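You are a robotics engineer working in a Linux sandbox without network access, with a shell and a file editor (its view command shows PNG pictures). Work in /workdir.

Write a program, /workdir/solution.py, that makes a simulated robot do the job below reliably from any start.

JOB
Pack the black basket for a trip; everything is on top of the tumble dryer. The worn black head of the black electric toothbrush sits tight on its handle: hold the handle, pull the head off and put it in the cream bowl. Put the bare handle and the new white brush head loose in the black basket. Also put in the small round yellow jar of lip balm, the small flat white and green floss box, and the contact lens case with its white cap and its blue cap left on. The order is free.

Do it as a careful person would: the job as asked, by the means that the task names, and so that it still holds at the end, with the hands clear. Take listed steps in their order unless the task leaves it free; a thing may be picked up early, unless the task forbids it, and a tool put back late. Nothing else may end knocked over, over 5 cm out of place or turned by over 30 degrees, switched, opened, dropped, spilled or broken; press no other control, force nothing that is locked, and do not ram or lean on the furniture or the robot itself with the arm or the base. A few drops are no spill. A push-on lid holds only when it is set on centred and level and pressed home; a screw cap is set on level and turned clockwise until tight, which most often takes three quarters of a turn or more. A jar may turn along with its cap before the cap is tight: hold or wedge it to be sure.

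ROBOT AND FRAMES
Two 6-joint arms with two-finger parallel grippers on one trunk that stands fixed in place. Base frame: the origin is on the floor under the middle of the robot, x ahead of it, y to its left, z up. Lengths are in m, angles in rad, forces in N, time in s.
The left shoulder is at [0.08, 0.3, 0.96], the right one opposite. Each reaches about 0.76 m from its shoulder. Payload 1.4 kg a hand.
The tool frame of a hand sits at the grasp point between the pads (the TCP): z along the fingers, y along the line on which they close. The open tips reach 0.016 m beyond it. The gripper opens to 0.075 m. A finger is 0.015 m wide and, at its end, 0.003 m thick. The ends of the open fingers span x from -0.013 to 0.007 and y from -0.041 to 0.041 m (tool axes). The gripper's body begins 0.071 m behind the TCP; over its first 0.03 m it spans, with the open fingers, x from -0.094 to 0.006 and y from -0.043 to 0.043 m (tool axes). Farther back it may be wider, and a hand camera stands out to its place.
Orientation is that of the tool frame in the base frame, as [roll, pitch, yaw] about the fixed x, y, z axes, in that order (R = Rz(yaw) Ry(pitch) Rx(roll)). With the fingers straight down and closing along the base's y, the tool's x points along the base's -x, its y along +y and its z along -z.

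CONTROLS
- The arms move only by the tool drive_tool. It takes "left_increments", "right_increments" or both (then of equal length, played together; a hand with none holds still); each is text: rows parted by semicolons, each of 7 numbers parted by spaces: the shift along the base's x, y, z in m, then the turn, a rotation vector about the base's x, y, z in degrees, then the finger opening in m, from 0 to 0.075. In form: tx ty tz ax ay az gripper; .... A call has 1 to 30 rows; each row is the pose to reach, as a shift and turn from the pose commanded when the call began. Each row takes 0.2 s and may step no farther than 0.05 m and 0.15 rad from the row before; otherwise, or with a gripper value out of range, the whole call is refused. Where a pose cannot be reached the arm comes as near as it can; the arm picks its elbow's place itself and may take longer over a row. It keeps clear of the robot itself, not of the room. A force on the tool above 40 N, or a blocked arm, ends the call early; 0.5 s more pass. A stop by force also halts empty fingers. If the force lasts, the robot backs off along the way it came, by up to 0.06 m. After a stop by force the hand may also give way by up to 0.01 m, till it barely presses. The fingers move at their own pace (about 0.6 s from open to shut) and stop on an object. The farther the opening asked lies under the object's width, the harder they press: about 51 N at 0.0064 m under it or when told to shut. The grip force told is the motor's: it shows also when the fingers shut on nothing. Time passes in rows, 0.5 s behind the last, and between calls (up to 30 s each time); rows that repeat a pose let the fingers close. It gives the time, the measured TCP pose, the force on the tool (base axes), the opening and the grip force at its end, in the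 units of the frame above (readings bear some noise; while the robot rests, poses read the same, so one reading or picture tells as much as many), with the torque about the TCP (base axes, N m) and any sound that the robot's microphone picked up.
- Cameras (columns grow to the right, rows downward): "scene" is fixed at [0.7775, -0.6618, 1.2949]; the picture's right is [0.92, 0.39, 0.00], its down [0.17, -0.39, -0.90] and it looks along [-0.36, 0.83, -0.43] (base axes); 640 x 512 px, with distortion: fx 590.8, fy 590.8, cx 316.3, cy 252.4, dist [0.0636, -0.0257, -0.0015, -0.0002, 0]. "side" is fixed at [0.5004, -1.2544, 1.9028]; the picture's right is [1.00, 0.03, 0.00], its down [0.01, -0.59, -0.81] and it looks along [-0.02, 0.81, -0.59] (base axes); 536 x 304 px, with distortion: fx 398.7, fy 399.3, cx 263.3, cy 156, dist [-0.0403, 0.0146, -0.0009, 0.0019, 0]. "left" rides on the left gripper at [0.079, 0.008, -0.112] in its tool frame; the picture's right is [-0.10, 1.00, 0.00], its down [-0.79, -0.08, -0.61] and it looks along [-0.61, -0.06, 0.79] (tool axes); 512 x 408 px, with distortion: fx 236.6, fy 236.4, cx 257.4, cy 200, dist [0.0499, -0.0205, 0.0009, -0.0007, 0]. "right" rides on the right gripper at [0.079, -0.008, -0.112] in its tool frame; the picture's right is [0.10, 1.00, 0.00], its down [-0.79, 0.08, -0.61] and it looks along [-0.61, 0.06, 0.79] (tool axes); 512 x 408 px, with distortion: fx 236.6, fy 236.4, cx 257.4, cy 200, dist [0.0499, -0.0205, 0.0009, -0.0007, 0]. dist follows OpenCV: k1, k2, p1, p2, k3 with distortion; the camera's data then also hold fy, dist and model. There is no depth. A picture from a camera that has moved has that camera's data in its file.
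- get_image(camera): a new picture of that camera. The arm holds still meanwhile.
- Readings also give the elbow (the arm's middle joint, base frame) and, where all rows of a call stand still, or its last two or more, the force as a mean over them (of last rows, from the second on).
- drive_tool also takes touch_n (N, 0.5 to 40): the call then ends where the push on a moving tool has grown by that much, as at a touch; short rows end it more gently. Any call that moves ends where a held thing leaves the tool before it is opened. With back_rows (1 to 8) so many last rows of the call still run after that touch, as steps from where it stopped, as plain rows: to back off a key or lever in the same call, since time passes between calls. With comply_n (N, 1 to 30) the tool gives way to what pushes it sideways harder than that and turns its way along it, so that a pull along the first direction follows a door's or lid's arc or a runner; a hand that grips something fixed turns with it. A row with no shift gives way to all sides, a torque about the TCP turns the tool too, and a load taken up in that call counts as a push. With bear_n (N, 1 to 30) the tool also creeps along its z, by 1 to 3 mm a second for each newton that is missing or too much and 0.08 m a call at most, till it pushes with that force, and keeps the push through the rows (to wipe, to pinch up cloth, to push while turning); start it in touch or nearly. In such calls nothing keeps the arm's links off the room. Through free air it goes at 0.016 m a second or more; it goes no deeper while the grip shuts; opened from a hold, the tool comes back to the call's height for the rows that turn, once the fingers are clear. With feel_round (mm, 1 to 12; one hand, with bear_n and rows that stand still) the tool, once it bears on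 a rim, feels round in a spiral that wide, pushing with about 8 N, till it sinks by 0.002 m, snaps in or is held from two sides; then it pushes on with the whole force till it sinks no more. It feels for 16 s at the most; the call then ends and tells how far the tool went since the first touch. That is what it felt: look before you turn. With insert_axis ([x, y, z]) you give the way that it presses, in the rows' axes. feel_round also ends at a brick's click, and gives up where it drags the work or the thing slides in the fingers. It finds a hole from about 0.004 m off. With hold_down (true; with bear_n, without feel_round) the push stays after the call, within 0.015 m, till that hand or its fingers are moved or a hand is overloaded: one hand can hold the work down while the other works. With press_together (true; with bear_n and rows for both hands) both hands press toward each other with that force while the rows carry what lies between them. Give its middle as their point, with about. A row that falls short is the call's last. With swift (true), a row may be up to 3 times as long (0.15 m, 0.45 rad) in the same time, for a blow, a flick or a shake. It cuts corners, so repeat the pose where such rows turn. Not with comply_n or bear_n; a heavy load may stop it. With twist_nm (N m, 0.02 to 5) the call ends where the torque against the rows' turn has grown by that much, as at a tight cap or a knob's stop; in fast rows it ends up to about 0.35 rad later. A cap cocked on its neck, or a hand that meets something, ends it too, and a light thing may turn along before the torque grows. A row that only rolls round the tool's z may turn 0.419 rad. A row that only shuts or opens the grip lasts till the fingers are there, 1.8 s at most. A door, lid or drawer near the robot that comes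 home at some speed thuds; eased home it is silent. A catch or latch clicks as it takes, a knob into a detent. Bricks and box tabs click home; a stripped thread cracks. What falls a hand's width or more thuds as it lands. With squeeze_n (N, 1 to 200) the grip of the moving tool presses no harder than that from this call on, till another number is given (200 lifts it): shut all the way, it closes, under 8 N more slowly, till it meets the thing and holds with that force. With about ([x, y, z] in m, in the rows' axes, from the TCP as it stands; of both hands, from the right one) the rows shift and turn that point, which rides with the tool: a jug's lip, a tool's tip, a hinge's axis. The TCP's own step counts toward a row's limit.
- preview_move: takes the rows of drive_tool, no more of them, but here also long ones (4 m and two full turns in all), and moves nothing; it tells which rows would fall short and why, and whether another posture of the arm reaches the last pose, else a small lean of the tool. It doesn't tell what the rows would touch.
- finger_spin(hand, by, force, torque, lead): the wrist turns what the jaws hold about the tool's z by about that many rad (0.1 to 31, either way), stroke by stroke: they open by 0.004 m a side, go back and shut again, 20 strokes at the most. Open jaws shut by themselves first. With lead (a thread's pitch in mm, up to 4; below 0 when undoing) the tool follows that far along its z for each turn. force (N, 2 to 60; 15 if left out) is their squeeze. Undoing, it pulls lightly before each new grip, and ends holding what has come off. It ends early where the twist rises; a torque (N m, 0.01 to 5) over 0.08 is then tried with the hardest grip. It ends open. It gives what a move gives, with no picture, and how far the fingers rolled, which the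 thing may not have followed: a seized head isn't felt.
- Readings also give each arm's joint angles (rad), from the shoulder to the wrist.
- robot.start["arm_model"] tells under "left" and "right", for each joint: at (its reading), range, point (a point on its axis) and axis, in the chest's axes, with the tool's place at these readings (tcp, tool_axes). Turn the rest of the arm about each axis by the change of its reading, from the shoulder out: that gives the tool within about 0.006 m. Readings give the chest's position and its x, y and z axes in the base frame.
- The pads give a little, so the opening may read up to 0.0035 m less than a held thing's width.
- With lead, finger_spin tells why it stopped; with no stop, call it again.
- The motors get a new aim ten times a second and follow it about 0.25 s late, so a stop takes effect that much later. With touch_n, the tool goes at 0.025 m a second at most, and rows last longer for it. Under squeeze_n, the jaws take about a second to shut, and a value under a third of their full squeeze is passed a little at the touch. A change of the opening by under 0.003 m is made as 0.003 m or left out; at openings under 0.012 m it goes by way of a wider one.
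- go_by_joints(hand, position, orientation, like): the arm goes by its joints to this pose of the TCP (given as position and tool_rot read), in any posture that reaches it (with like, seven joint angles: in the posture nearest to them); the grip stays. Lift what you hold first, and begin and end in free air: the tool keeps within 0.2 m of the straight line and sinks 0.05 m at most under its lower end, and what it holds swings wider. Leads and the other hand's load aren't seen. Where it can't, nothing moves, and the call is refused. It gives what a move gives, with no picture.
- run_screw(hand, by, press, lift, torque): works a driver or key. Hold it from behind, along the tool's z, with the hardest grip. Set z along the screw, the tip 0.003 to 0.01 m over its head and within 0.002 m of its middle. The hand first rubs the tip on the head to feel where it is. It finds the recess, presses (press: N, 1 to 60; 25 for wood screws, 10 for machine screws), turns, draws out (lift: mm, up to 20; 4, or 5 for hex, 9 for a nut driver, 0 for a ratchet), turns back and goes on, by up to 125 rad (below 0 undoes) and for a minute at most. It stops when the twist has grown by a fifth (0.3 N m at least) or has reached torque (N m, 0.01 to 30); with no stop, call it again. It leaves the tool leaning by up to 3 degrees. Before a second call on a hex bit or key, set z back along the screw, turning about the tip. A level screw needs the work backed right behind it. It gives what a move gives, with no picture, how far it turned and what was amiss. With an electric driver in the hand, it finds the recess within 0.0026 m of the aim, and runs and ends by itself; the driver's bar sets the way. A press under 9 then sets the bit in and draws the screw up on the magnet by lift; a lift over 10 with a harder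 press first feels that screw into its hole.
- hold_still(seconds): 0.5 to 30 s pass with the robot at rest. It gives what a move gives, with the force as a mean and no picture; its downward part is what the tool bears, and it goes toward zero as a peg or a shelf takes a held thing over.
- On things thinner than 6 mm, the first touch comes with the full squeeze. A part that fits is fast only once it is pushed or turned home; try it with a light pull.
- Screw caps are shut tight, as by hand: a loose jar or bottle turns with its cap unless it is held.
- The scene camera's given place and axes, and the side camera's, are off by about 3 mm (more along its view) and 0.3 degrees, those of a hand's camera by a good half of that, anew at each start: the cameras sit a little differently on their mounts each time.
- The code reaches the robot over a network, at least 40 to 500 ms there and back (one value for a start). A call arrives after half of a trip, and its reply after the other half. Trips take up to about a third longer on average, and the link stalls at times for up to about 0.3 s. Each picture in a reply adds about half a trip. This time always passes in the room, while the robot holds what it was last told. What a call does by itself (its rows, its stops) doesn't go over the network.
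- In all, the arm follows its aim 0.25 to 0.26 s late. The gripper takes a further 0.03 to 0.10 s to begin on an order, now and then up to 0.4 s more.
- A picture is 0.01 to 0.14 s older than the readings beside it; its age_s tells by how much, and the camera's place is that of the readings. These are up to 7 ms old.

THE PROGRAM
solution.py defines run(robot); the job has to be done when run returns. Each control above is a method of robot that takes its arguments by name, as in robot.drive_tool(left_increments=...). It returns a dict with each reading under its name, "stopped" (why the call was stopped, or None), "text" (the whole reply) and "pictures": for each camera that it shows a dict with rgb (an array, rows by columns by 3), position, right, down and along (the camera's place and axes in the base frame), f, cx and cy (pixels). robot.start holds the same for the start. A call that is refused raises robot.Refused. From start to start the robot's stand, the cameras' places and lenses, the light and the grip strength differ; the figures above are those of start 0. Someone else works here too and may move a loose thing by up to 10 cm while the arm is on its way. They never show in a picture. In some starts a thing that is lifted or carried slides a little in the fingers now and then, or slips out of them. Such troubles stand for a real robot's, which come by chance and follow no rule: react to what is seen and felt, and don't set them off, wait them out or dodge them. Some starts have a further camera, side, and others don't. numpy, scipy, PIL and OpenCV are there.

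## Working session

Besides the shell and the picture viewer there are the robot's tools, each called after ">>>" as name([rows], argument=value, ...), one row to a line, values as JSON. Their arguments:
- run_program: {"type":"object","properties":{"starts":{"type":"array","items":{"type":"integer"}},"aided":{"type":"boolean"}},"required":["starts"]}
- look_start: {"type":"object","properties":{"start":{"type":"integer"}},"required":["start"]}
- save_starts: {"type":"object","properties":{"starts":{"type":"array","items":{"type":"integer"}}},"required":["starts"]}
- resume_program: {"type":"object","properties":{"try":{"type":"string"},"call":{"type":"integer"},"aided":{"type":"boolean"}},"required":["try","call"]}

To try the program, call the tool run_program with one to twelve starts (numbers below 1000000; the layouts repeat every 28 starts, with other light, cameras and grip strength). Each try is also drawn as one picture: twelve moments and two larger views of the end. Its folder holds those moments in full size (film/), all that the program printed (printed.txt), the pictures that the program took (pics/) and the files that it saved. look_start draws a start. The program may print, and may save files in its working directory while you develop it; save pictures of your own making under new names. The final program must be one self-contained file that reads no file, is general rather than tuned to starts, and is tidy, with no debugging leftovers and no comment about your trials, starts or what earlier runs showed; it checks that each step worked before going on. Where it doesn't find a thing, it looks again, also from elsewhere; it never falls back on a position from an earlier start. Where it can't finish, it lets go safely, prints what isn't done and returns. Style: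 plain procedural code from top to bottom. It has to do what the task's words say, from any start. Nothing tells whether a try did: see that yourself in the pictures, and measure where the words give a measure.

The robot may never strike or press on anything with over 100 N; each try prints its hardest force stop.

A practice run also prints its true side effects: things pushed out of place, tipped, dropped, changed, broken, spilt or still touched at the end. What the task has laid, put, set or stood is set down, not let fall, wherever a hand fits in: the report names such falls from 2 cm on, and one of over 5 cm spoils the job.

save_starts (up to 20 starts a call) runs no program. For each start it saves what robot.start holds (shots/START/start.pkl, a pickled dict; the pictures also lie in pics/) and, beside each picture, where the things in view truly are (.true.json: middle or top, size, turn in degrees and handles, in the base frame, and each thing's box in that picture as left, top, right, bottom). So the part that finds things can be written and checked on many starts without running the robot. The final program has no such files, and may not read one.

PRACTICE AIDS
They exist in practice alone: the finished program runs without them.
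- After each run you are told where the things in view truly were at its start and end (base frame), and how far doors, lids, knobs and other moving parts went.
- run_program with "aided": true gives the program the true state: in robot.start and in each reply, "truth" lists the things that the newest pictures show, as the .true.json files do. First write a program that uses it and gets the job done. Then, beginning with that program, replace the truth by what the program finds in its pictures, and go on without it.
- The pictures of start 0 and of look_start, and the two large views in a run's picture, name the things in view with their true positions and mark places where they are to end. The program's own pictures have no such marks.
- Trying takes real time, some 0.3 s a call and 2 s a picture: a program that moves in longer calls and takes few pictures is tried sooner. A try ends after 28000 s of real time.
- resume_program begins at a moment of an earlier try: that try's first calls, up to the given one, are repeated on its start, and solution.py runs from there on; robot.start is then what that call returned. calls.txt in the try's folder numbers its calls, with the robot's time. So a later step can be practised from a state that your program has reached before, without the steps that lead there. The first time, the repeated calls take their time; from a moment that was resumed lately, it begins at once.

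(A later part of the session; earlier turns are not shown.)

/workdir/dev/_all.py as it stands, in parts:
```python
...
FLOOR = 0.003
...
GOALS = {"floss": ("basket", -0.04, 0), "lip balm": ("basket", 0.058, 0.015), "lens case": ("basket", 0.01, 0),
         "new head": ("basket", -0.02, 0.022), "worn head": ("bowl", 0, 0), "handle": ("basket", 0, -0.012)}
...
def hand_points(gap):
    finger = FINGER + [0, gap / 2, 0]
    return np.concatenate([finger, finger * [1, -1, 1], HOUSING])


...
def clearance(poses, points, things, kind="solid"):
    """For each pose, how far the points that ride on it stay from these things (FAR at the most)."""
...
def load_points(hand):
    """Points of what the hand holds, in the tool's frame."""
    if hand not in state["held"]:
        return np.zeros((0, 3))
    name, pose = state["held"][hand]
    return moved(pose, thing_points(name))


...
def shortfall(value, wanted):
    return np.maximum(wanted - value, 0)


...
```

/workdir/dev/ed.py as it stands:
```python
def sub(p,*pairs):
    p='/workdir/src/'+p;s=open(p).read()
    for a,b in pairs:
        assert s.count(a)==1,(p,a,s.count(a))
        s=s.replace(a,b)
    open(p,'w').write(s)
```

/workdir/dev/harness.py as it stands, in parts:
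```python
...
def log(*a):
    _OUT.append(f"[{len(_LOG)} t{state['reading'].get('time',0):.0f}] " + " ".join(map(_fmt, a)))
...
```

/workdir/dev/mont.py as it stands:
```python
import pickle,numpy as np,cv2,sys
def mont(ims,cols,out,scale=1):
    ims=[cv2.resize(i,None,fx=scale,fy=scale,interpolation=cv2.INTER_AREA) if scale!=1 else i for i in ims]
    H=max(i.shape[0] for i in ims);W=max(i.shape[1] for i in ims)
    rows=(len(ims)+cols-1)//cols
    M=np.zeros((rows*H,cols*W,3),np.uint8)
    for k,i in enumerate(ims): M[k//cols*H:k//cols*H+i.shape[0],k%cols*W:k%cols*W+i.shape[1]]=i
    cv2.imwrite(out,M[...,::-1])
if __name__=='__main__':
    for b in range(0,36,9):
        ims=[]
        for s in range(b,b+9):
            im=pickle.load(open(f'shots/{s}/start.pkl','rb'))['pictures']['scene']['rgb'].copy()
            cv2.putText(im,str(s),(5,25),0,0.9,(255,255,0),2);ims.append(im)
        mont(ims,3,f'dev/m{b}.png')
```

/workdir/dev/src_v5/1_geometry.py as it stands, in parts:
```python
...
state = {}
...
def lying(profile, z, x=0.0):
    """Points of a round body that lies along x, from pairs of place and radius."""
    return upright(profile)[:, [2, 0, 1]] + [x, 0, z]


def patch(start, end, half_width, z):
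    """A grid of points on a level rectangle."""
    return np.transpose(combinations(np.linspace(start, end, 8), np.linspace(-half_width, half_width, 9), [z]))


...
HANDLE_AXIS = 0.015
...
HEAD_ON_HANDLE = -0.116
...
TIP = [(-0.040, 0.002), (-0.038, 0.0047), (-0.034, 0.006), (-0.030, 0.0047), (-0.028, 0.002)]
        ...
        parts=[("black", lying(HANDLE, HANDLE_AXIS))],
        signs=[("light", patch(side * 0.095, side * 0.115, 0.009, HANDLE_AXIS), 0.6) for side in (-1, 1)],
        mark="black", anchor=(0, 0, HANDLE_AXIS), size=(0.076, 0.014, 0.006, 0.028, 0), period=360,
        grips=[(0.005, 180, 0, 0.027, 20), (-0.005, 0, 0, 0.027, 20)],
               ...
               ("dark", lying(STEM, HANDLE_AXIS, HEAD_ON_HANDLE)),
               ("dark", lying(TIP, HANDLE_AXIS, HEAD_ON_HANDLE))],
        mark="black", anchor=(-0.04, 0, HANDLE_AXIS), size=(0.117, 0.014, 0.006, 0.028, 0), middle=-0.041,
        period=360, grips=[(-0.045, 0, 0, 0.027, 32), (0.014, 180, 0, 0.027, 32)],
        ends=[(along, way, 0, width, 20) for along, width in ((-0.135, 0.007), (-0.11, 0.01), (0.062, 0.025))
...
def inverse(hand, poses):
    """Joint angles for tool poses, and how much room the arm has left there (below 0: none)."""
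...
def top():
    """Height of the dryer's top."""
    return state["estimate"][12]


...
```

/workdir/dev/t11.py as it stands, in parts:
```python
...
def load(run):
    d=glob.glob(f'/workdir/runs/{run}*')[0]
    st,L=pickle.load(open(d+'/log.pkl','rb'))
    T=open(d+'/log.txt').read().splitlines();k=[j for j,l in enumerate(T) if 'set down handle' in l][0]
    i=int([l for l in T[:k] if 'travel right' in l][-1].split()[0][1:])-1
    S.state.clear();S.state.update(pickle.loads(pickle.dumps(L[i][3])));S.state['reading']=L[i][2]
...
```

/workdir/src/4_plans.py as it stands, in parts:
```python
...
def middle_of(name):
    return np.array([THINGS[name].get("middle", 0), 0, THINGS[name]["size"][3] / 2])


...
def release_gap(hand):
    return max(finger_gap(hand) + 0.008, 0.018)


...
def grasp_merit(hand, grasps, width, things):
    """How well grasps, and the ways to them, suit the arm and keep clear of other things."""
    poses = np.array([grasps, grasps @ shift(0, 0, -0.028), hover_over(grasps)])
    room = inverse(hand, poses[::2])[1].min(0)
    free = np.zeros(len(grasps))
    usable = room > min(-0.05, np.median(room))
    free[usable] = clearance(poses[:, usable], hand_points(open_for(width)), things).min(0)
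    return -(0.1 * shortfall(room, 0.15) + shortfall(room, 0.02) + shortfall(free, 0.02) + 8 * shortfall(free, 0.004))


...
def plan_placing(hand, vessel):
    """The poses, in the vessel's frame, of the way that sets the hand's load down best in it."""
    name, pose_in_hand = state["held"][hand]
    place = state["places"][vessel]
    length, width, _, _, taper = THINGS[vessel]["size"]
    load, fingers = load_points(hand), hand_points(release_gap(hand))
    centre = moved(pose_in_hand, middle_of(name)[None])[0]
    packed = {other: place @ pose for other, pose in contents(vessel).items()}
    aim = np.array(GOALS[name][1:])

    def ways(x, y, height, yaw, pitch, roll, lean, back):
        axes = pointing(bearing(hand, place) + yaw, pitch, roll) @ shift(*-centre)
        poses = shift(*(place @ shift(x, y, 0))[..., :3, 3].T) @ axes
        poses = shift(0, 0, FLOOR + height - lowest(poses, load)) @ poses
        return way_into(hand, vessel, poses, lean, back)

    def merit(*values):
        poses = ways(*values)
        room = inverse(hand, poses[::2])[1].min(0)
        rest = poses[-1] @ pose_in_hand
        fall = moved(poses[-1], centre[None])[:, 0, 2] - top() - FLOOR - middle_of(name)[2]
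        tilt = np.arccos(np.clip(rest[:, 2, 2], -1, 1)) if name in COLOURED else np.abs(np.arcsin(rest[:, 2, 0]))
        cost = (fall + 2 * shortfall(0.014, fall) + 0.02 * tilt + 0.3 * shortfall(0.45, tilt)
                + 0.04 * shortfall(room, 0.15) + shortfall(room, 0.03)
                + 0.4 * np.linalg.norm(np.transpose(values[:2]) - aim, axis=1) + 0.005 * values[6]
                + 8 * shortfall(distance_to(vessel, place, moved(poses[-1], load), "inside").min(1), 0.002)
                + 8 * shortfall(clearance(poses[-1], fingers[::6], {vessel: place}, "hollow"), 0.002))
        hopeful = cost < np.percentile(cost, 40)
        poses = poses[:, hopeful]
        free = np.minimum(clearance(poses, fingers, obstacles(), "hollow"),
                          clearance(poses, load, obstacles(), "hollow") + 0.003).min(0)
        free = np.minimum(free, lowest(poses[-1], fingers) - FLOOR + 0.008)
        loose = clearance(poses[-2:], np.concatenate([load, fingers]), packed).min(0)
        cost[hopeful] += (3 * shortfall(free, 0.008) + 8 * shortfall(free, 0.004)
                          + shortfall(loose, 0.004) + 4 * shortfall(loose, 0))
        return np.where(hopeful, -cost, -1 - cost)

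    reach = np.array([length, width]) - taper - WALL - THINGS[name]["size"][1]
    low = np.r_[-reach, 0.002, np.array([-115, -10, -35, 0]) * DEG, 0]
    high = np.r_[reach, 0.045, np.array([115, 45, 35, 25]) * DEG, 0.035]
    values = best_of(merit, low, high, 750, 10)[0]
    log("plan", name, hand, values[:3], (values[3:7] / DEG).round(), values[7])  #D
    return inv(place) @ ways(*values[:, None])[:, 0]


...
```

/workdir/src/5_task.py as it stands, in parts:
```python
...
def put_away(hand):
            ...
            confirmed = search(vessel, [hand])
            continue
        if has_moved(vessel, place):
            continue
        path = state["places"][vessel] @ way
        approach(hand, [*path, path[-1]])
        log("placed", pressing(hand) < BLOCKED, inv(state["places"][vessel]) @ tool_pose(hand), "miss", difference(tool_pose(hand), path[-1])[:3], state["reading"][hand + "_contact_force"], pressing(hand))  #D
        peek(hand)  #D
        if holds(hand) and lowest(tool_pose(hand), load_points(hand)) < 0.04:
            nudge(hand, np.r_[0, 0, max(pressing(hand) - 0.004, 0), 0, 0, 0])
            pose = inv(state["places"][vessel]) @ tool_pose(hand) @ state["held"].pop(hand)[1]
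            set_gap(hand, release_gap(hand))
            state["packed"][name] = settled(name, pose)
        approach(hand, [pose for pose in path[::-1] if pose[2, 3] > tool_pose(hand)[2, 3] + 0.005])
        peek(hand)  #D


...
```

```bash
cd /workdir/dev && python - <<'E'
from ed import sub
sub('1_geometry.py',
("""        signs=[("light", patch(side * 0.095, side * 0.115, 0.009, HANDLE_AXIS), 0.6) for side in (-1, 1)],
""","""        signs=[("jet", patch(-0.055, 0.055, 0.007, HANDLE_AXIS), 0.15)]
        + [("light", patch(side * 0.095, side * 0.115, 0.009, HANDLE_AXIS), 0.6) for side in (-1, 1)],
"""),
("""               ("dark", lying(TIP, HANDLE_AXIS, HEAD_ON_HANDLE))],
""","""               ("dark", lying(TIP, HANDLE_AXIS, HEAD_ON_HANDLE))],
        signs=[("jet", patch(-0.055, 0.055, 0.007, HANDLE_AXIS), 0.15)],
"""))
sub('4_plans.py',
("    return -(0.1 * shortfall(room, 0.15) + shortfall(room, 0.02) + shortfall(free, 0.02) + 8 * shortfall(free, 0.004))",
 "    return -(0.1 * shortfall(room, 0.15) + shortfall(room, 0.1) + shortfall(free, 0.02) + 8 * shortfall(free, 0.004))"),
("    high = np.r_[reach, 0.045,","    high = np.r_[reach, 0.036,"))
sub('5_task.py',("load_points(hand)) < 0.04:","load_points(hand)) < 0.046:"))
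E
cat > t13.py <<'E'
from lib import *
np.set_printoptions(suppress=True,linewidth=160,precision=3)
DEG=S.DEG
S.log=lambda *a:print('   ',*[np.round(x,3) if isinstance(x,(float,np.ndarray)) else x for x in a[3:]],end=' ')
for run in sys.argv[1:]:
    d=glob.glob(f'/workdir/runs/{run}*')[0]
    st,L=pickle.load(open(d+'/log.pkl','rb'))
    i=int([l for l in open(d+'/log.txt') if 'plan worn' in l][0].split()[0][1:])
    S.state.clear();S.state.update(L[i][3]);S.state['reading']=L[i-1][2]
    h=[k for k,v in S.state['held'].items() if v[0]=='worn head'][0]
    print(run,end='');B=S.state['places']['bowl'];w=B@S.plan_placing(h,'bowl');P=w[-1]@S.state['held'][h][1]
    f=S.hand_points(S.release_gap(h));ld=S.load_points(h)
    print('tilt %.0f centre z %.3f fing %.3f load %.3f room %.2f'%(np.arcsin(P[2,0])/DEG,P[2,3]+.006-S.top(),S.clearance(w,f,{'bowl':B},'hollow').min(),S.clearance(w,ld,{'bowl':B},'hollow').min(),S.inverse(h,w)[1].min()))
E
python t13.py 022_start29 022_start30 022_start31 022_start32 022_start38 022_start39 020_start27 020_start33 020_start34 018_start25
```

```text
022_start29    [0.001 0.002 0.018] [59. 45. -8.  2.] 0.01 tilt 17 centre z 0.039 fing 0.013 load 0.002 room 0.53
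022_start30    [0.008 0.004 0.012] [-97.   6.  16.   7.] 0.018 tilt -24 centre z 0.039 fing 0.005 load 0.002 room 0.16
022_start31    [ 0.001 -0.001  0.022] [-29.  45.  -1.   7.] 0.003 tilt 14 centre z 0.041 fing 0.016 load 0.002 room 0.15
022_start32    [ 0.002 -0.002  0.014] [-36.  45.  -1.   7.] 0.014 tilt 21 centre z 0.038 fing 0.013 load 0.002 room 0.56
022_start38    [0.001 0.002 0.016] [54. 45. -3.  0.] 0.015 tilt 20 centre z 0.039 fing 0.013 load 0.002 room 0.38
022_start39    [0.006 0.005 0.011] [-84.  10.  16.   0.] 0.022 tilt -25 centre z 0.038 fing 0.005 load 0.002 room 0.17
020_start27    [0.006 0.004 0.01 ] [-100.    6.   16.    1.] 0.032 tilt -26 centre z 0.037 fing 0.006 load 0.002 room 0.18
020_start33    [ 0.001 -0.001  0.019] [-42.  45.   0.   2.] 0.014 tilt 17 centre z 0.039 fing 0.014 load 0.002 room 0.39
020_start34    [ 0.001 -0.     0.023] [16. 45. -1.  3.] 0.012 tilt 14 centre z 0.042 fing 0.015 load 0.002 room 0.25
018_start25    [-0.001 -0.004  0.009] [ 67.  22. -14.   4.] 0.031 tilt -26 centre z 0.036 fing 0.005 load 0.002 room 0.18
```

```bash
cd /workdir/dev && python - <<'E'
from ed import sub
sub('4_plans.py',
("""    aim = np.array(GOALS[name][1:])
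""","""    aim = np.array(GOALS[name][1:])
    # A brush head is too long for the bowl's floor and comes to lie higher, and the light bowl needs more room.
    bed, margin = (0.025, 0.014) if vessel == "bowl" else (FLOOR, 0.008)
"""),
("- top() - FLOOR - middle_of(name)[2]","- top() - bed - middle_of(name)[2]"),
("3 * shortfall(free, 0.008)","3 * shortfall(free, margin)"))
E
python t13.py 022_start29 022_start30 022_start31 022_start32 022_start38 022_start39 020_start27 020_start33 020_start34 018_start25
```

```text
022_start29    [0.002 0.001 0.023] [24. 45.  0.  7.] 0.01 tilt 17 centre z 0.044 fing 0.015 load 0.004 room 0.78
022_start30    [0.001 0.005 0.02 ] [-92.   8.  15.   8.] 0.026 tilt -22 centre z 0.046 fing 0.009 load 0.006 room 0.15
022_start31    [ 0.002 -0.     0.026] [-8. 45.  9.  0.] 0.008 tilt 14 centre z 0.045 fing 0.016 load 0.003 room 0.31
022_start32    [0.005 0.001 0.02 ] [15. 45.  0.  4.] 0.001 tilt 21 centre z 0.044 fing 0.012 load 0.006 room 0.73
022_start38    [0.003 0.003 0.023] [36. 44. -1.  0.] 0.01 tilt 19 centre z 0.045 fing 0.013 load 0.006 room 0.55
022_start39    [0.001 0.006 0.019] [-95.  11.  15.   2.] 0.02 tilt -24 centre z 0.046 fing 0.011 load 0.007 room 0.16
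020_start27    [0.003 0.006 0.019] [-102.    7.   15.    1.] 0.032 tilt -24 centre z 0.046 fing 0.011 load 0.008 room 0.16
020_start33    [0.001 0.002 0.022] [56. 45. -4.  1.] 0.017 tilt 17 centre z 0.043 fing 0.014 load 0.004 room 0.23
020_start34    [ 0.002 -0.001  0.026] [11. 45. -4.  0.] 0.005 tilt 14 centre z 0.045 fing 0.015 load 0.003 room 0.23
018_start25    [-0.005  0.004  0.018] [-56.  22.  13.   2.] 0.017 tilt -25 centre z 0.045 fing 0.012 load 0.008 room 0.17
```

```bash
cd /workdir/dev && python - <<'E'
from ed import sub
sub('4_plans.py',
(""" - aim, axis=1) + 0.005 * values[6]
""",""" - aim, axis=1)
                + 0.004 * shortfall(1, np.abs(values[3])) + 0.02 * shortfall(1.2, np.abs(values[3])) + 0.005 * values[6]
"""))
E
python t13.py 022_start29 022_start30 022_start31 022_start32 022_start38 022_start39 020_start27 020_start33 020_start34 018_start25; grep -hE "\] plan (floss|lip|lens|new|handle)" ../runs/02[0-2]*/log.txt | sed -E 's/.*plan ([a-z]+).*\[(-?[0-9]+)\.,.*/\1 \2/' | sort | awk '{a[$1]=a[$1]" "$2} END{for(k in a)print k,a[k]}'
```

```text
022_start29    [0.003 0.    0.024] [33. 45.  0.  3.] 0.007 tilt 17 centre z 0.045 fing 0.014 load 0.005 room 0.66
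022_start30    [-0.001  0.004  0.021] [-62.   9.  19.   9.] 0.032 tilt -20 centre z 0.046 fing 0.009 load 0.005 room 0.15
022_start31    [ 0.002 -0.001  0.026] [-7. 45. -3.  6.] 0.007 tilt 14 centre z 0.045 fing 0.016 load 0.003 room 0.30
022_start32    [0.004 0.004 0.022] [52. 45. -3.  2.] 0.002 tilt 21 centre z 0.046 fing 0.012 load 0.007 room 0.34
022_start38    [0.003 0.004 0.023] [54. 45. -2. 12.] 0.0 tilt 20 centre z 0.046 fing 0.012 load 0.007 room 0.32
022_start39    [-0.002  0.005  0.02 ] [-66.  11.  16.   1.] 0.033 tilt -23 centre z 0.046 fing 0.010 load 0.007 room 0.16
020_start27    [-0.002 -0.009  0.019] [ 61.   7. -20.   1.] 0.034 tilt -24 centre z 0.046 fing 0.010 load 0.007 room 0.16
020_start33    [0.003 0.001 0.024] [ 4. 45.  0.  3.] 0.013 tilt 17 centre z 0.044 fing 0.014 load 0.004 room 0.69
020_start34    [ 0.002 -0.001  0.026] [-19.  45.   5.   8.] 0.014 tilt 14 centre z 0.045 fing 0.015 load 0.003 room 0.26
018_start25    [-0.007  0.004  0.019] [-42.  22.  13.   0.] 0.022 tilt -25 centre z 0.046 fing 0.013 load 0.008 room 0.17
new  -15 -18 -25 -26 -30 -32 -32 -34 -45 -47 -49 -49 -49 -51
lip  43 43 44 45 45 46 47 48 48 49 53 54 55 55
floss  -53 -56 -56 -57 -58 -58 -58 -62 -62 -62 -63 -63 -63 -63
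lens  -64 41 42 43 44 44 45 48 48 49 51 52 56 63
handle  -40 -43 -43 -43 -47 -48 -49 -50 -55 19 20 21 27 31 32 32
```

```bash
cd /workdir/dev && python - <<'E'
from ed import sub
sub('4_plans.py',
("+ 0.004 * shortfall(1, np.abs(values[3])) + 0.02 * shortfall(1.2, np.abs(values[3])) + 0.005 * values[6]",
 "+ 0.03 * shortfall(1.15, np.abs(values[3])) + 0.005 * values[6]"))
E
python t13.py 022_start30 022_start39 020_start27; cd ..; sed -n '/^def plan_placing/,/^def room_to_roll/p' src/4_plans.py; python dev/build.py final; awk 'length>120{print FILENAME": "FNR": "length}' solution.py; grep -nE "#D|log\(|peek|trace|truth" solution.py
```

```text
022_start30    [-0.005  0.011  0.019] [-63.   6.  18.   0.] 0.035 tilt -23 centre z 0.045 fing 0.009 load 0.006 room 0.14
022_start39    [-0.003 -0.005  0.019] [ 66.  11. -16.   0.] 0.028 tilt -23 centre z 0.046 fing 0.010 load 0.007 room 0.16
020_start27    [-0.002  0.005  0.02 ] [-65.   9.  18.   2.] 0.035 tilt -22 centre z 0.046 fing 0.010 load 0.006 room 0.16
def plan_placing(hand, vessel):
    """The poses, in the vessel's frame, of the way that sets the hand's load down best in it."""
    name, pose_in_hand = state["held"][hand]
    place = state["places"][vessel]
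    length, width, _, _, taper = THINGS[vessel]["size"]
    load, fingers = load_points(hand), hand_points(release_gap(hand))
    centre = moved(pose_in_hand, middle_of(name)[None])[0]
    packed = {other: place @ pose for other, pose in contents(vessel).items()}
    aim = np.array(GOALS[name][1:])
    # A brush head is too long for the bowl's floor and comes to lie higher, and the light bowl needs more room.
    bed, margin = (0.025, 0.014) if vessel == "bowl" else (FLOOR, 0.008)

    def ways(x, y, height, yaw, pitch, roll, lean, back):
        axes = pointing(bearing(hand, place) + yaw, pitch, roll) @ shift(*-centre)
        poses = shift(*(place @ shift(x, y, 0))[..., :3, 3].T) @ axes
        poses = shift(0, 0, FLOOR + height - lowest(poses, load)) @ poses
        return way_into(hand, vessel, poses, lean, back)

    def merit(*values):
        poses = ways(*values)
        room = inverse(hand, poses[::2])[1].min(0)
        rest = poses[-1] @ pose_in_hand
        fall = moved(poses[-1], centre[None])[:, 0, 2] - top() - bed - middle_of(name)[2]
        tilt = np.arccos(np.clip(rest[:, 2, 2], -1, 1)) if name in COLOURED else np.abs(np.arcsin(rest[:, 2, 0]))
        cost = (fall + 2 * shortfall(0.014, fall) + 0.02 * tilt + 0.3 * shortfall(0.45, tilt)
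                + 0.04 * shortfall(room, 0.15) + shortfall(room, 0.03)
                + 0.4 * np.linalg.norm(np.transpose(values[:2]) - aim, axis=1)
                + 0.03 * shortfall(1.15, np.abs(values[3])) + 0.005 * values[6]
                + 8 * shortfall(distance_to(vessel, place, moved(poses[-1], load), "inside").min(1), 0.002)
                + 8 * shortfall(clearance(poses[-1], fingers[::6], {vessel: place}, "hollow"), 0.002))
        hopeful = cost < np.percentile(cost, 40)
        poses = poses[:, hopeful]
        free = np.minimum(clearance(poses, fingers, obstacles(), "hollow"),
                          clearance(poses, load, obstacles(), "hollow") + 0.003).min(0)
        free = np.minimum(free, lowest(poses[-1], fingers) - FLOOR + 0.008)
        loose = clearance(poses[-2:], np.concatenate([load, fingers]), packed).min(0)
        cost[hopeful] += (3 * shortfall(free, margin) + 8 * shortfall(free, 0.004)
                          + shortfall(loose, 0.004) + 4 * shortfall(loose, 0))
        return np.where(hopeful, -cost, -1 - cost)

    reach = np.array([length, width]) - taper - WALL - THINGS[name]["size"][1]
    low = np.r_[-reach, 0.002, np.array([-115, -10, -35, 0]) * DEG, 0]
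    high = np.r_[reach, 0.036, np.array([115, 45, 35, 25]) * DEG, 0.035]
    values = best_of(merit, low, high, 750, 10)[0]
    log("plan", name, hand, values[:3], (values[3:7] / DEG).round(), values[7])  #D
    return inv(place) @ ways(*values[:, None])[:, 0]


def room_to_roll(name, places, things):
1624 lines
403:        black=-np.log(np.minimum(light, 0.7) + 0.05) / 0.5,
404:        white=np.log(np.maximum(light, 0.15)) / 0.05,
675:    unsure = np.sqrt(np.trace(state["spread"][arm_slice(hand), arm_slice(hand)])) > 4.5 * DEG
```

>>> run_program(starts=[40,41,42,43,44,45])

```text
start 40: the program ran to its end; ended at 356 s after 198 calls; force stops 0; side effects: none; picture: runs/023_start40/film.png
truly, at the start (base frame, m): electric toothbrush middle [0.556, 0.12, 0.866], turned -90.0 degrees; black brush basket top [0.53, -0.02, 0.853], turned 0.0 degrees; lip balm jar middle [0.59, -0.13, 0.863], turned -90.0 degrees; sealed floss box middle [0.52, 0.22, 0.858], turned -90.0 degrees; contact lens case middle [0.5, -0.14, 0.856], turned 0.0 degrees; new brush head middle [0.569, -0.231, 0.856], turned 0.0 degrees; tumble dryer start button middle [0.354, -0.235, 0.76], slid to -0.0 (shut 0.0, open 0.002); tumble dryer water tank middle [0.428, 0.208, 0.768], slid to 0.0 (shut 0.0, open 0.2); washing machine start button middle [0.374, 0.395, 0.76], slid to -0.0 (shut 0.0, open 0.002); white lens case cap middle [0.484, -0.14, 0.86], turned 0.0 degrees; worn brush head middle [0.439, 0.12, 0.865], turned -90.0 degrees; blue lens case cap middle [0.516, -0.14, 0.86], turned 0.0 degrees; tumble dryer power button middle [0.354, -0.13, 0.76], slid to -0.0 (shut 0.0, open 0.002); washing machine power button middle [0.374, 0.5, 0.76], slid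 to -0.0 (shut 0.0, open 0.002); lather bowl middle [0.65, 0.22, 0.873], turned -90.0 degrees; blue hand towel middle [0.631, 0.485, 0.858], its own corners [[0.478, 0.384, 0.855], [0.778, 0.384, 0.854], [0.779, 0.392, 0.863], [0.481, 0.393, 0.864]], 58% lying open
truly, at the end (base frame, m): electric toothbrush middle [0.532, -0.038, 0.884], turned -97.0 degrees; black brush basket top [0.53, -0.02, 0.853], turned 0.0 degrees; lip balm jar middle [0.574, -0.005, 0.867], turned -70.0 degrees; sealed floss box middle [0.504, -0.027, 0.862], turned -178.0 degrees; contact lens case middle [0.54, -0.019, 0.86], turned 91.0 degrees; new brush head middle [0.497, 0.009, 0.87], turned -97.0 degrees; washing machine start button middle [0.374, 0.395, 0.76], slid to -0.0 (shut 0.0, open 0.002); tumble dryer start button middle [0.354, -0.235, 0.76], slid to -0.0 (shut 0.0, open 0.002); tumble dryer water tank middle [0.428, 0.208, 0.768], slid to 0.0 (shut 0.0, open 0.2); tumble dryer power button middle [0.354, -0.13, 0.76], slid to -0.0 (shut 0.0, open 0.002); blue hand towel middle [0.631, 0.485, 0.858], its own corners [[0.478, 0.384, 0.855], [0.778, 0.384, 0.854], [0.779, 0.392, 0.863], [0.481, 0.393, 0.864]], 58% lying open; lather bowl middle [0.65, 0.22, 0.873], turned -90.0 degrees; worn brush head middle [0.664, 0.225, 0.883], turned 52.0 degrees; white lens case cap middle [0.541, -0.035, 0.864], turned 91.0 degrees; black brush basket middle [0.53, -0.02, 0.895], turned 0.0 degrees; tumble dryer program dial middle [0.346, 0.025, 0.776], turned to 0.0 degrees (shut 0.0, open 315.0)
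truly, parts that move: tumble dryer start button slides from 0 (shut) to 2 (open) mm: -0 at the start, -0 to -0 on the way, -0 at the end; tumble dryer water tank slides from 0 (shut) to 200 (open) mm: 0 at the start, 0 to 0 on the way, 0 at the end; washing machine start button slides from 0 (shut) to 2 (open) mm: -0 at the start, -0 to -0 on the way, -0 at the end; tumble dryer power button slides from 0 (shut) to 2 (open) mm: -0 at the start, -0 to -0 on the way, -0 at the end; washing machine power button slides from 0 (shut) to 2 (open) mm: -0 at the start, -0 to -0 on the way, -0 at the end; tumble dryer program dial turns from 0 (shut) to 315 (open) degrees: 0 at the start, 0 to 0 on the way, 0 at the end; toothbrush power button slides from 0 (shut) to 3 (open) mm: -0 at the start, -0 to -0 on the way, -0 at the end

start 41: the program ran to its end; ended at 351 s after 198 calls; force stops 0; side effects: none; picture: runs/023_start41/film.png
truly, at the start (base frame, m): electric toothbrush middle [0.506, 0.22, 0.866], turned -90.0 degrees; black brush basket top [0.48, 0.08, 0.853], turned 0.0 degrees; lip balm jar middle [0.54, -0.03, 0.863], turned -90.0 degrees; sealed floss box middle [0.47, 0.32, 0.858], turned -90.0 degrees; new brush head middle [0.519, -0.131, 0.856], turned 0.0 degrees; worn brush head middle [0.389, 0.22, 0.865], turned -90.0 degrees; tumble dryer water tank middle [0.378, 0.308, 0.768], slid to 0.0 (shut 0.0, open 0.2); lather bowl middle [0.6, 0.32, 0.873], turned -90.0 degrees; tumble dryer program dial middle [0.296, 0.125, 0.776], turned to 0.0 degrees (shut 0.0, open 315.0); black brush basket middle [0.48, 0.08, 0.895], turned 0.0 degrees; washing machine start button middle [0.324, 0.495, 0.76], slid to -0.0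 (shut 0.0, open 0.002); white lens case cap middle [0.434, -0.04, 0.86], turned 0.0 degrees; blue lens case cap middle [0.466, -0.04, 0.86], turned 0.0 degrees; blue hand towel middle [0.581, 0.585, 0.858], its own corners [[0.428, 0.484, 0.855], [0.728, 0.484, 0.854], [0.729, 0.492, 0.863], [0.431, 0.493, 0.864]], 58% lying open; tooth mug middle [0.7, -0.1, 0.898], turned -90.0 degrees; plug middle [0.844, -0.31, 0.873], turned -90.0 degrees
truly, at the end (base frame, m): electric toothbrush middle [0.466, 0.083, 0.89], turned 104.0 degrees; black brush basket top [0.477, 0.077, 0.853], turned 0.0 degrees; lip balm jar middle [0.517, 0.09, 0.867], turned -86.0 degrees; sealed floss box middle [0.441, 0.07, 0.862], turned -177.0 degrees; new brush head middle [0.435, 0.106, 0.86], turned 96.0 degrees; tumble dryer water tank middle [0.378, 0.308, 0.768], slid to 0.0 (shut 0.0, open 0.2); worn brush head middle [0.595, 0.326, 0.881], turned -75.0 degrees; lather bowl middle [0.6, 0.32, 0.873], turned -90.0 degrees; tumble dryer start button middle [0.304, -0.135, 0.76], slid to -0.0 (shut 0.0, open 0.002); tumble dryer program dial middle [0.296, 0.125, 0.776], turned to 0.0 degrees (shut 0.0, open 315.0); blue lens case cap middle [0.484, 0.095, 0.864], turned 98.0 degrees; black brush basket middle [0.477, 0.077, 0.895], turned 0.0 degrees; blue hand towel middle [0.581, 0.585, 0.858], its own corners [[0.428, 0.484, 0.855], [0.728, 0.484, 0.854], [0.729, 0.492, 0.863], [0.431, 0.493, 0.864]], 58% lying open; white lens case cap middle [0.489, 0.063, 0.864], turned 98.0 degrees
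truly, parts that move: tumble dryer water tank slides from 0 (shut) to 200 (open) mm: 0 at the start, 0 to 0 on the way, 0 at the end; tumble dryer program dial turns from 0 (shut) to 315 (open) degrees: 0 at the start, 0 to 0 on the way, 0 at the end; washing machine start button slides from 0 (shut) to 2 (open) mm: -0 at the start, -0 to -0 on the way, -0 at the end; tumble dryer power button slides from 0 (shut) to 2 (open) mm: -0 at the start, -0 to -0 on the way, -0 at the end; toothbrush power button slides from 0 (shut) to 3 (open) mm: -0 at the start, -0 to -0 on the way, -0 at the end; tumble dryer start button slides from 0 (shut) to 2 (open) mm: -0 at the start, -0 to -0 on the way, -0 at the end

start 42: the program ran to its end; ended at 308 s after 197 calls; force stops 0; side effects: none; picture: runs/023_start42/film.png
truly, at the start (base frame, m): electric toothbrush middle [0.506, 0.17, 0.866], turned -90.0 degrees; black brush basket top [0.48, 0.03, 0.853], turned 0.0 degrees; lip balm jar middle [0.54, -0.08, 0.863], turned -90.0 degrees; sealed floss box middle [0.47, 0.27, 0.858], turned -90.0 degrees; contact lens case middle [0.45, -0.09, 0.856], turned 0.0 degrees; new brush head middle [0.519, -0.181, 0.856], turned 0.0 degrees; tumble dryer water tank middle [0.378, 0.258, 0.768], slid to 0.0 (shut 0.0, open 0.2); worn brush head middle [0.389, 0.17, 0.865], turned -90.0 degrees; lather bowl middle [0.6, 0.27, 0.873], turned -90.0 degrees; washing machine start button middle [0.324, 0.445, 0.76], slid to -0.0 (shut 0.0, open 0.002); white lens case cap middle [0.434, -0.09, 0.86], turned 0.0 degrees; blue lens case cap middle [0.466, -0.09, 0.86], turned 0.0 degrees; tumble dryer program dial middle [0.296, 0.075, 0.776], turned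 to 0.0 degrees (shut 0.0, open 315.0); black brush basket middle [0.48, 0.03, 0.895], turned 0.0 degrees; blue hand towel middle [0.581, 0.535, 0.858], its own corners [[0.428, 0.434, 0.855], [0.728, 0.434, 0.854], [0.729, 0.442, 0.863], [0.431, 0.443, 0.864]], 58% lying open; tooth mug middle [0.7, -0.15, 0.898], turned -90.0 degrees
truly, at the end (base frame, m): electric toothbrush middle [0.485, 0.016, 0.884], turned 87.0 degrees; black brush basket top [0.48, 0.029, 0.853], turned 0.0 degrees; lip balm jar middle [0.526, 0.047, 0.867], turned -71.0 degrees; sealed floss box middle [0.444, 0.022, 0.862], turned -179.0 degrees; new brush head middle [0.46, 0.061, 0.871], turned -116.0 degrees; tumble dryer water tank middle [0.378, 0.258, 0.768], slid to 0.0 (shut 0.0, open 0.2); tumble dryer start button middle [0.304, -0.185, 0.76], slid to -0.0 (shut 0.0, open 0.002); worn brush head middle [0.601, 0.277, 0.883], turned -101.0 degrees; lather bowl middle [0.6, 0.27, 0.873], turned -90.0 degrees; blue hand towel middle [0.581, 0.535, 0.858], its own corners [[0.428, 0.434, 0.855], [0.728, 0.434, 0.854], [0.729, 0.442, 0.863], [0.431, 0.443, 0.864]], 58% lying open; tumble dryer program dial middle [0.296, 0.075, 0.776], turned to 0.0 degrees (shut 0.0, open 315.0); tumble dryer power button middle [0.304, -0.08, 0.76], slid to -0.0 (shut 0.0, open 0.002); blue lens case cap middle [0.49, 0.046, 0.864], turned 88.0 degrees; black brush basket middle [0.48, 0.029, 0.895], turned 0.0 degrees; white lens case cap middle [0.489, 0.014, 0.864], turned 88.0 degrees; laundry pod middle [0.499, 0.73, 0.863], turned -86.0 degrees
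truly, parts that move: tumble dryer water tank slides from 0 (shut) to 200 (open) mm: 0 at the start, 0 to 0 on the way, 0 at the end; washing machine start button slides from 0 (shut) to 2 (open) mm: -0 at the start, -0 to -0 on the way, -0 at the end; tumble dryer program dial turns from 0 (shut) to 315 (open) degrees: 0 at the start, 0 to 0 on the way, 0 at the end; washing machine program dial turns from 0 (shut) to 315 (open) degrees: 0 at the start, 0 to 0 on the way, 0 at the end; toothbrush power button slides from 0 (shut) to 3 (open) mm: -0 at the start, -0 to -0 on the way, -0 at the end; tumble dryer door turns from 0 (shut) to 130 (open) degrees: 0 at the start, 0 to 0 on the way, 0 at the end; tumble dryer start button slides from 0 (shut) to 2 (open) mm: -0 at the start, -0 to -0 on the way, -0 at the end; tumble dryer power button slides from 0 (shut) to 2 (open) mm: -0 at the start, -0 to -0 on the way, -0 at the end

start 43: the program ran to its end; ended at 326 s after 198 calls; force stops 0; side effects: none; picture: runs/023_start43/film.png
truly, at the start (base frame, m): electric toothbrush middle [0.556, 0.12, 0.866], turned -90.0 degrees; black brush basket top [0.53, -0.02, 0.853], turned 0.0 degrees; lip balm jar middle [0.59, -0.13, 0.863], turned -90.0 degrees; sealed floss box middle [0.52, 0.22, 0.858], turned -90.0 degrees; contact lens case middle [0.5, -0.14, 0.856], turned 0.0 degrees; new brush head middle [0.569, -0.231, 0.856], turned 0.0 degrees; tumble dryer start button middle [0.354, -0.235, 0.76], slid to -0.0 (shut 0.0, open 0.002); tumble dryer water tank middle [0.428, 0.208, 0.768], slid to 0.0 (shut 0.0, open 0.2); washing machine start button middle [0.374, 0.395, 0.76], slid to -0.0 (shut 0.0, open 0.002);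 white lens case cap middle [0.484, -0.14, 0.86], turned 0.0 degrees; worn brush head middle [0.439, 0.12, 0.865], turned -90.0 degrees; blue lens case cap middle [0.516, -0.14, 0.86], turned 0.0 degrees; tumble dryer power button middle [0.354, -0.13, 0.76], slid to -0.0 (shut 0.0, open 0.002); washing machine power button middle [0.374, 0.5, 0.76], slid to -0.0 (shut 0.0, open 0.002); lather bowl middle [0.65, 0.22, 0.873], turned -90.0 degrees; blue hand towel middle [0.631, 0.485, 0.858], its own corners [[0.478, 0.384, 0.855], [0.778, 0.384, 0.854], [0.779, 0.392, 0.863], [0.481, 0.393, 0.864]], 58% lying open
truly, at the end (base frame, m): electric toothbrush middle [0.532, -0.016, 0.895], turned 60.0 degrees; black brush basket top [0.53, -0.02, 0.853], turned 0.0 degrees; lip balm jar middle [0.584, -0.011, 0.867], turned -72.0 degrees; sealed floss box middle [0.513, -0.034, 0.862], turned -180.0 degrees; new brush head middle [0.544, -0.012, 0.861], turned -125.0 degrees; tumble dryer start button middle [0.354, -0.235, 0.76], slid to -0.0 (shut 0.0, open 0.002); tumble dryer power button middle [0.354, -0.13, 0.76], slid to -0.0 (shut 0.0, open 0.002); blue hand towel middle [0.631, 0.485, 0.858], its own corners [[0.478, 0.384, 0.855], [0.778, 0.384, 0.854], [0.779, 0.392, 0.863], [0.481, 0.393, 0.864]], 58% lying open; worn brush head middle [0.648, 0.219, 0.887], turned -24.0 degrees; lather bowl middle [0.65, 0.218, 0.873], turned -88.0 degrees; tumble dryer program dial middle [0.346, 0.025, 0.776], turned to 0.0 degrees (shut 0.0, open 315.0); black brush basket middle [0.53, -0.02, 0.895], turned 0.0 degrees
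truly, parts that move: tumble dryer start button slides from 0 (shut) to 2 (open) mm: -0 at the start, -0 to -0 on the way, -0 at the end; tumble dryer water tank slides from 0 (shut) to 200 (open) mm: 0 at the start, 0 to 0 on the way, 0 at the end; washing machine start button slides from 0 (shut) to 2 (open) mm: -0 at the start, -0 to -0 on the way, -0 at the end; tumble dryer power button slides from 0 (shut) to 2 (open) mm: -0 at the start, -0 to -0 on the way, -0 at the end; washing machine power button slides from 0 (shut) to 2 (open) mm: -0 at the start, -0 to -0 on the way, -0 at the end; tumble dryer program dial turns from 0 (shut) to 315 (open) degrees: 0 at the start, 0 to 0 on the way, 0 at the end; washing machine program dial turns from 0 (shut) to 315 (open) degrees: 0 at the start, 0 to 0 on the way, 0 at the end; tumble dryer door turns from 0 (shut) to 130 (open) degrees: 0 at the start, 0 to 0 on the way, 0 at the end

start 44: the program ran to its end; ended at 359 s after 201 calls; force stops 0; side effects: none; picture: runs/023_start44/film.png
truly, at the start (base frame, m): electric toothbrush middle [0.506, 0.22, 0.866], turned -90.0 degrees; black brush basket top [0.48, 0.08, 0.853], turned 0.0 degrees; lip balm jar middle [0.54, -0.03, 0.863], turned -90.0 degrees; sealed floss box middle [0.47, 0.32, 0.858], turned -90.0 degrees; contact lens case middle [0.45, -0.04, 0.856], turned 0.0 degrees; new brush head middle [0.519, -0.131, 0.856], turned 0.0 degrees; worn brush head middle [0.389, 0.22, 0.865], turned -90.0 degrees; tumble dryer water tank middle [0.378, 0.308, 0.768], slid to 0.0 (shut 0.0, open 0.2); lather bowl middle [0.6, 0.32, 0.873], turned -90.0 degrees; tumble dryer start button middle [0.304, -0.135, 0.76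], slid to -0.0 (shut 0.0, open 0.002); tumble dryer program dial middle [0.296, 0.125, 0.776], turned to 0.0 degrees (shut 0.0, open 315.0); black brush basket middle [0.48, 0.08, 0.895], turned 0.0 degrees; washing machine start button middle [0.324, 0.495, 0.76], slid to -0.0 (shut 0.0, open 0.002); white lens case cap middle [0.434, -0.04, 0.86], turned 0.0 degrees; blue lens case cap middle [0.466, -0.04, 0.86], turned 0.0 degrees; tumble dryer power button middle [0.304, -0.03, 0.76], slid to -0.0 (shut 0.0, open 0.002)
truly, at the end (base frame, m): electric toothbrush middle [0.474, 0.108, 0.883], turned 96.0 degrees; lip balm jar middle [0.526, 0.089, 0.867], turned -81.0 degrees; sealed floss box middle [0.449, 0.068, 0.862], turned 179.0 degrees; new brush head middle [0.447, 0.072, 0.876], turned -77.0 degrees; tumble dryer water tank middle [0.378, 0.308, 0.768], slid to 0.0 (shut 0.0, open 0.2); worn brush head middle [0.596, 0.32, 0.883], turned 43.0 degrees; lather bowl middle [0.6, 0.32, 0.873], turned -90.0 degrees; tumble dryer start button middle [0.304, -0.135, 0.76], slid to -0.0 (shut 0.0, open 0.002); tumble dryer program dial middle [0.296, 0.125, 0.776], turned to 0.0 degrees (shut 0.0, open 315.0); blue lens case cap middle [0.494, 0.103, 0.865], turned 92.0 degrees; black brush basket middle [0.48, 0.08, 0.895], turned 0.0 degrees; white lens case cap middle [0.495, 0.071, 0.864], turned 90.0 degrees; blue hand towel middle [0.581, 0.585, 0.858], its own corners [[0.428, 0.484, 0.855], [0.728, 0.484, 0.854], [0.729, 0.492, 0.863], [0.431, 0.493, 0.864]], 58% lying open; tumble dryer power button middle [0.304, -0.03, 0.76], slid to -0.0 (shut 0.0, open 0.002)
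truly, parts that move: tumble dryer water tank slides from 0 (shut) to 200 (open) mm: 0 at the start, 0 to 0 on the way, 0 at the end; tumble dryer start button slides from 0 (shut) to 2 (open) mm: -0 at the start, -0 to -0 on the way, -0 at the end; tumble dryer program dial turns from 0 (shut) to 315 (open) degrees: 0 at the start, 0 to 0 on the way, 0 at the end; washing machine start button slides from 0 (shut) to 2 (open) mm: -0 at the start, -0 to -0 on the way, -0 at the end; tumble dryer power button slides from 0 (shut) to 2 (open) mm: -0 at the start, -0 to -0 on the way, -0 at the end; toothbrush power button slides from 0 (shut) to 3 (open) mm: -0 at the start, -0 to -0 on the way, -0 at the end

start 45: the program ran to its end; ended at 379 s after 231 calls; force stops 0; side effects: none; picture: runs/023_start45/film.png
truly, at the start (base frame, m): electric toothbrush middle [0.506, 0.17, 0.866], turned -90.0 degrees; black brush basket top [0.48, 0.03, 0.853], turned 0.0 degrees; lip balm jar middle [0.54, -0.08, 0.863], turned -90.0 degrees; sealed floss box middle [0.47, 0.27, 0.858], turned -90.0 degrees; contact lens case middle [0.45, -0.09, 0.856], turned 0.0 degrees; new brush head middle [0.519, -0.181, 0.856], turned 0.0 degrees; tumble dryer water tank middle [0.378, 0.258, 0.768], slid to 0.0 (shut 0.0, open 0.2); worn brush head middle [0.389, 0.17, 0.865], turned -90.0 degrees; tumble dryer start button middle [0.304, -0.185, 0.76], slid to -0.0 (shut 0.0, open 0.002); lather bowl middle [0.6, 0.27, 0.873], turned -90.0 degrees; washing machine start button middle [0.324, 0.445, 0.76], slid to -0.0 (shut 0.0, open 0.002); white lens case cap middle [0.434, -0.09, 0.86], turned 0.0 degrees; blue lens case cap middle [0.466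, -0.09, 0.86], turned 0.0 degrees; tumble dryer program dial middle [0.296, 0.075, 0.776], turned to 0.0 degrees (shut 0.0, open 315.0); black brush basket middle [0.48, 0.03, 0.895], turned 0.0 degrees; blue hand towel middle [0.581, 0.535, 0.858], its own corners [[0.428, 0.434, 0.855], [0.728, 0.434, 0.854], [0.729, 0.442, 0.863], [0.431, 0.443, 0.864]], 58% lying open
truly, at the end (base frame, m): electric toothbrush middle [0.487, 0.021, 0.884], turned 84.0 degrees; black brush basket top [0.48, 0.031, 0.853], turned 0.0 degrees; lip balm jar middle [0.529, 0.05, 0.867], turned -72.0 degrees; sealed floss box middle [0.443, 0.025, 0.862], turned -179.0 degrees; contact lens case middle [0.491, 0.033, 0.86], turned 87.0 degrees; tumble dryer water tank middle [0.378, 0.258, 0.768], slid to 0.0 (shut 0.0, open 0.2); worn brush head middle [0.601, 0.288, 0.884], turned 74.0 degrees; tumble dryer start button middle [0.304, -0.185, 0.76], slid to -0.0 (shut 0.0, open 0.002); lather bowl middle [0.6, 0.27, 0.873], turned -90.0 degrees; blue hand towel middle [0.581, 0.535, 0.858], its own corners [[0.428, 0.434, 0.855], [0.728, 0.434, 0.854], [0.729, 0.442, 0.863], [0.431, 0.443, 0.864]], 58% lying open; tumble dryer program dial middle [0.296, 0.075, 0.776], turned to 0.0 degrees (shut 0.0, open 315.0); blue lens case cap middle [0.492, 0.049, 0.865], turned 87.0 degrees; black brush basket middle [0.48, 0.031, 0.895], turned 0.0 degrees; tumble dryer power button middle [0.304, -0.08, 0.76], slid to -0.0 (shut 0.0, open 0.002); white lens case cap middle [0.49, 0.017, 0.864], turned 87.0 degrees; washing machine program dial middle [0.316, 0.705, 0.776], turned to 0.0 degrees (shut 0.0, open 315.0)
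truly, parts that move: tumble dryer water tank slides from 0 (shut) to 200 (open) mm: 0 at the start, 0 to 0 on the way, 0 at the end; tumble dryer start button slides from 0 (shut) to 2 (open) mm: -0 at the start, -0 to -0 on the way, -0 at the end; washing machine start button slides from 0 (shut) to 2 (open) mm: -0 at the start, -0 to -0 on the way, -0 at the end; tumble dryer program dial turns from 0 (shut) to 315 (open) degrees: 0 at the start, 0 to 0 on the way, 0 at the end; tumble dryer power button slides from 0 (shut) to 2 (open) mm: -0 at the start, -0 to -0 on the way, -0 at the end; washing machine program dial turns from 0 (shut) to 315 (open) degrees: 0 at the start, 0 to 0 on the way, 0 at the end; tumble dryer door turns from 0 (shut) to 130 (open) degrees: 0 at the start, 0 to 0 on the way, 0 at the end; toothbrush power button slides from 0 (shut) to 3 (open) mm: -0 at the start, -0 to -0 on the way, -0 at the end
Not done: the new head is not known to be in the basket.
```

```bash
cd /workdir && ls runs/023_start45 runs/023_start45/pics | head -70 | tr '\n' ' '; sed -n '85,125p' runs/023_start45/calls.txt | cut -c1-150
```

```text
runs/023_start45: calls.txt film film.png pics printed.txt solution.py  runs/023_start45/pics: 000_left.json 000_left.png 000_right.json 000_right.png 000_scene.json 000_scene.png 000_side.json 000_side.png 003_left.json 003_left.png 006_left.json 006_left.png 008_left.json 008_left.png 012_right.json 012_right.png 015_right.json 015_right.png 017_right.json 017_right.png 021_left.json 021_left.png 031_left.json 031_left.png 048_right.json 048_right.png 058_right.json 058_right.png 075_right.json 075_right.png 084_right.json 084_right.png 100_right.json 100_right.png 109_right.json 109_right.png 126_left.json 126_left.png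 161_left.json 161_left.png 176_left.json 176_left.png 204_right.json 204_right.png 219_left.json 219_left.png 221_left.json 221_left.png 223_left.json 223_left.png 226_right.json 226_right.png 229_right.json 229_right.png 231_right.json 231_right.png 234_left.json 234_left.png 236_left.json 236_left.png 239_left.json 85 139.8 s drive_tool
86 145.8 s drive_tool
87 145.9 s get_image
88 147.2 s drive_tool
89 148.5 s drive_tool
90 149.5 s drive_tool
91 150.7 s drive_tool
92 151.8 s drive_tool
93 152.6 s drive_tool
94 153.4 s drive_tool
95 154.5 s drive_tool
96 155.5 s drive_tool
97 157.0 s drive_tool
98 158.0 s drive_tool
99 159.3 s drive_tool
100 164.0 s drive_tool
101 167.3 s drive_tool
102 167.4 s get_image
103 169.0 s drive_tool
104 170.0 s drive_tool
105 171.1 s drive_tool
106 171.9 s drive_tool
107 173.2 s drive_tool
108 176.5 s drive_tool
109 182.0 s drive_tool
110 187.4 s drive_tool
111 188.3 s drive_tool
112 189.5 s drive_tool
113 190.6 s drive_tool
114 191.4 s drive_tool
115 192.8 s drive_tool
116 194.1 s drive_tool
117 195.8 s drive_tool
118 198.6 s drive_tool
119 208.9 s drive_tool
120 211.3 s drive_tool
121 212.2 s drive_tool
122 213.0 s drive_tool
123 214.1 s drive_tool
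124 214.9 s drive_tool
125 216.2 s drive_tool
```

```bash
cd /workdir && ls runs/023_start45/pics/*.png | xargs -n1 basename | tr '\n' ' '; sed -n '66,87p' runs/023_start45/calls.txt | tr '\n' ';' | sed 's/drive_tool/d/g'; cat > dev/pp.py <<'E'
import sys,glob,cv2,numpy as np
from mont import mont
run,k=sys.argv[1],float(sys.argv[2])
ims=[]
for n in sys.argv[3:]:
    f=sorted(glob.glob(f'/workdir/runs/{run}*/pics/{n}*.png'))[0]
    im=cv2.imread(f)[...,::-1];im=cv2.resize((255*(im/255.)**0.55).astype(np.uint8),None,fx=k,fy=k,interpolation=cv2.INTER_CUBIC)
    cv2.putText(im,f.split('/')[-1][:-4],(4,16),0,.5,(255,255,0),1);ims.append(im)
mont(ims,3,'/workdir/dev/v.png')
E
cd dev && python pp.py 023_start45 1 100 109 219 226 229 231
```

```text
000_left.png 000_right.png 000_scene.png 000_side.png 003_left.png 006_left.png 008_left.png 012_right.png 015_right.png 017_right.png 021_left.png 031_left.png 048_right.png 058_right.png 075_right.png 084_right.png 100_right.png 109_right.png 126_left.png 161_left.png 176_left.png 204_right.png 219_left.png 221_left.png 223_left.png 226_right.png 229_right.png 231_right.png 234_left.png 236_left.png 239_left.png 241_left.png 243_left.png 245_left.png 247_left.png 249_left.png 252_left.png 255_right.png 257_right.png 259_right.png 261_right.png 263_right.png 266_right.png 268_right.png 66 113.1 s get_image;67 114.2 s d;68 115.4 s d;69 116.7 s d;70 117.9 s d;71 118.9 s d;72 119.8 s d;73 120.7 s d;74 121.9 s d;75 122.9 s d;76 124.3 s d;77 125.6 s d;78 126.8 s d;79 132.1 s d;80 132.2 s get_image;81 133.8 s d;82 135.1 s d;83 136.1 s d;84 136.9 s d;85 139.8 s d;86 145.8 s d;87 145.9 s get_image;
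```

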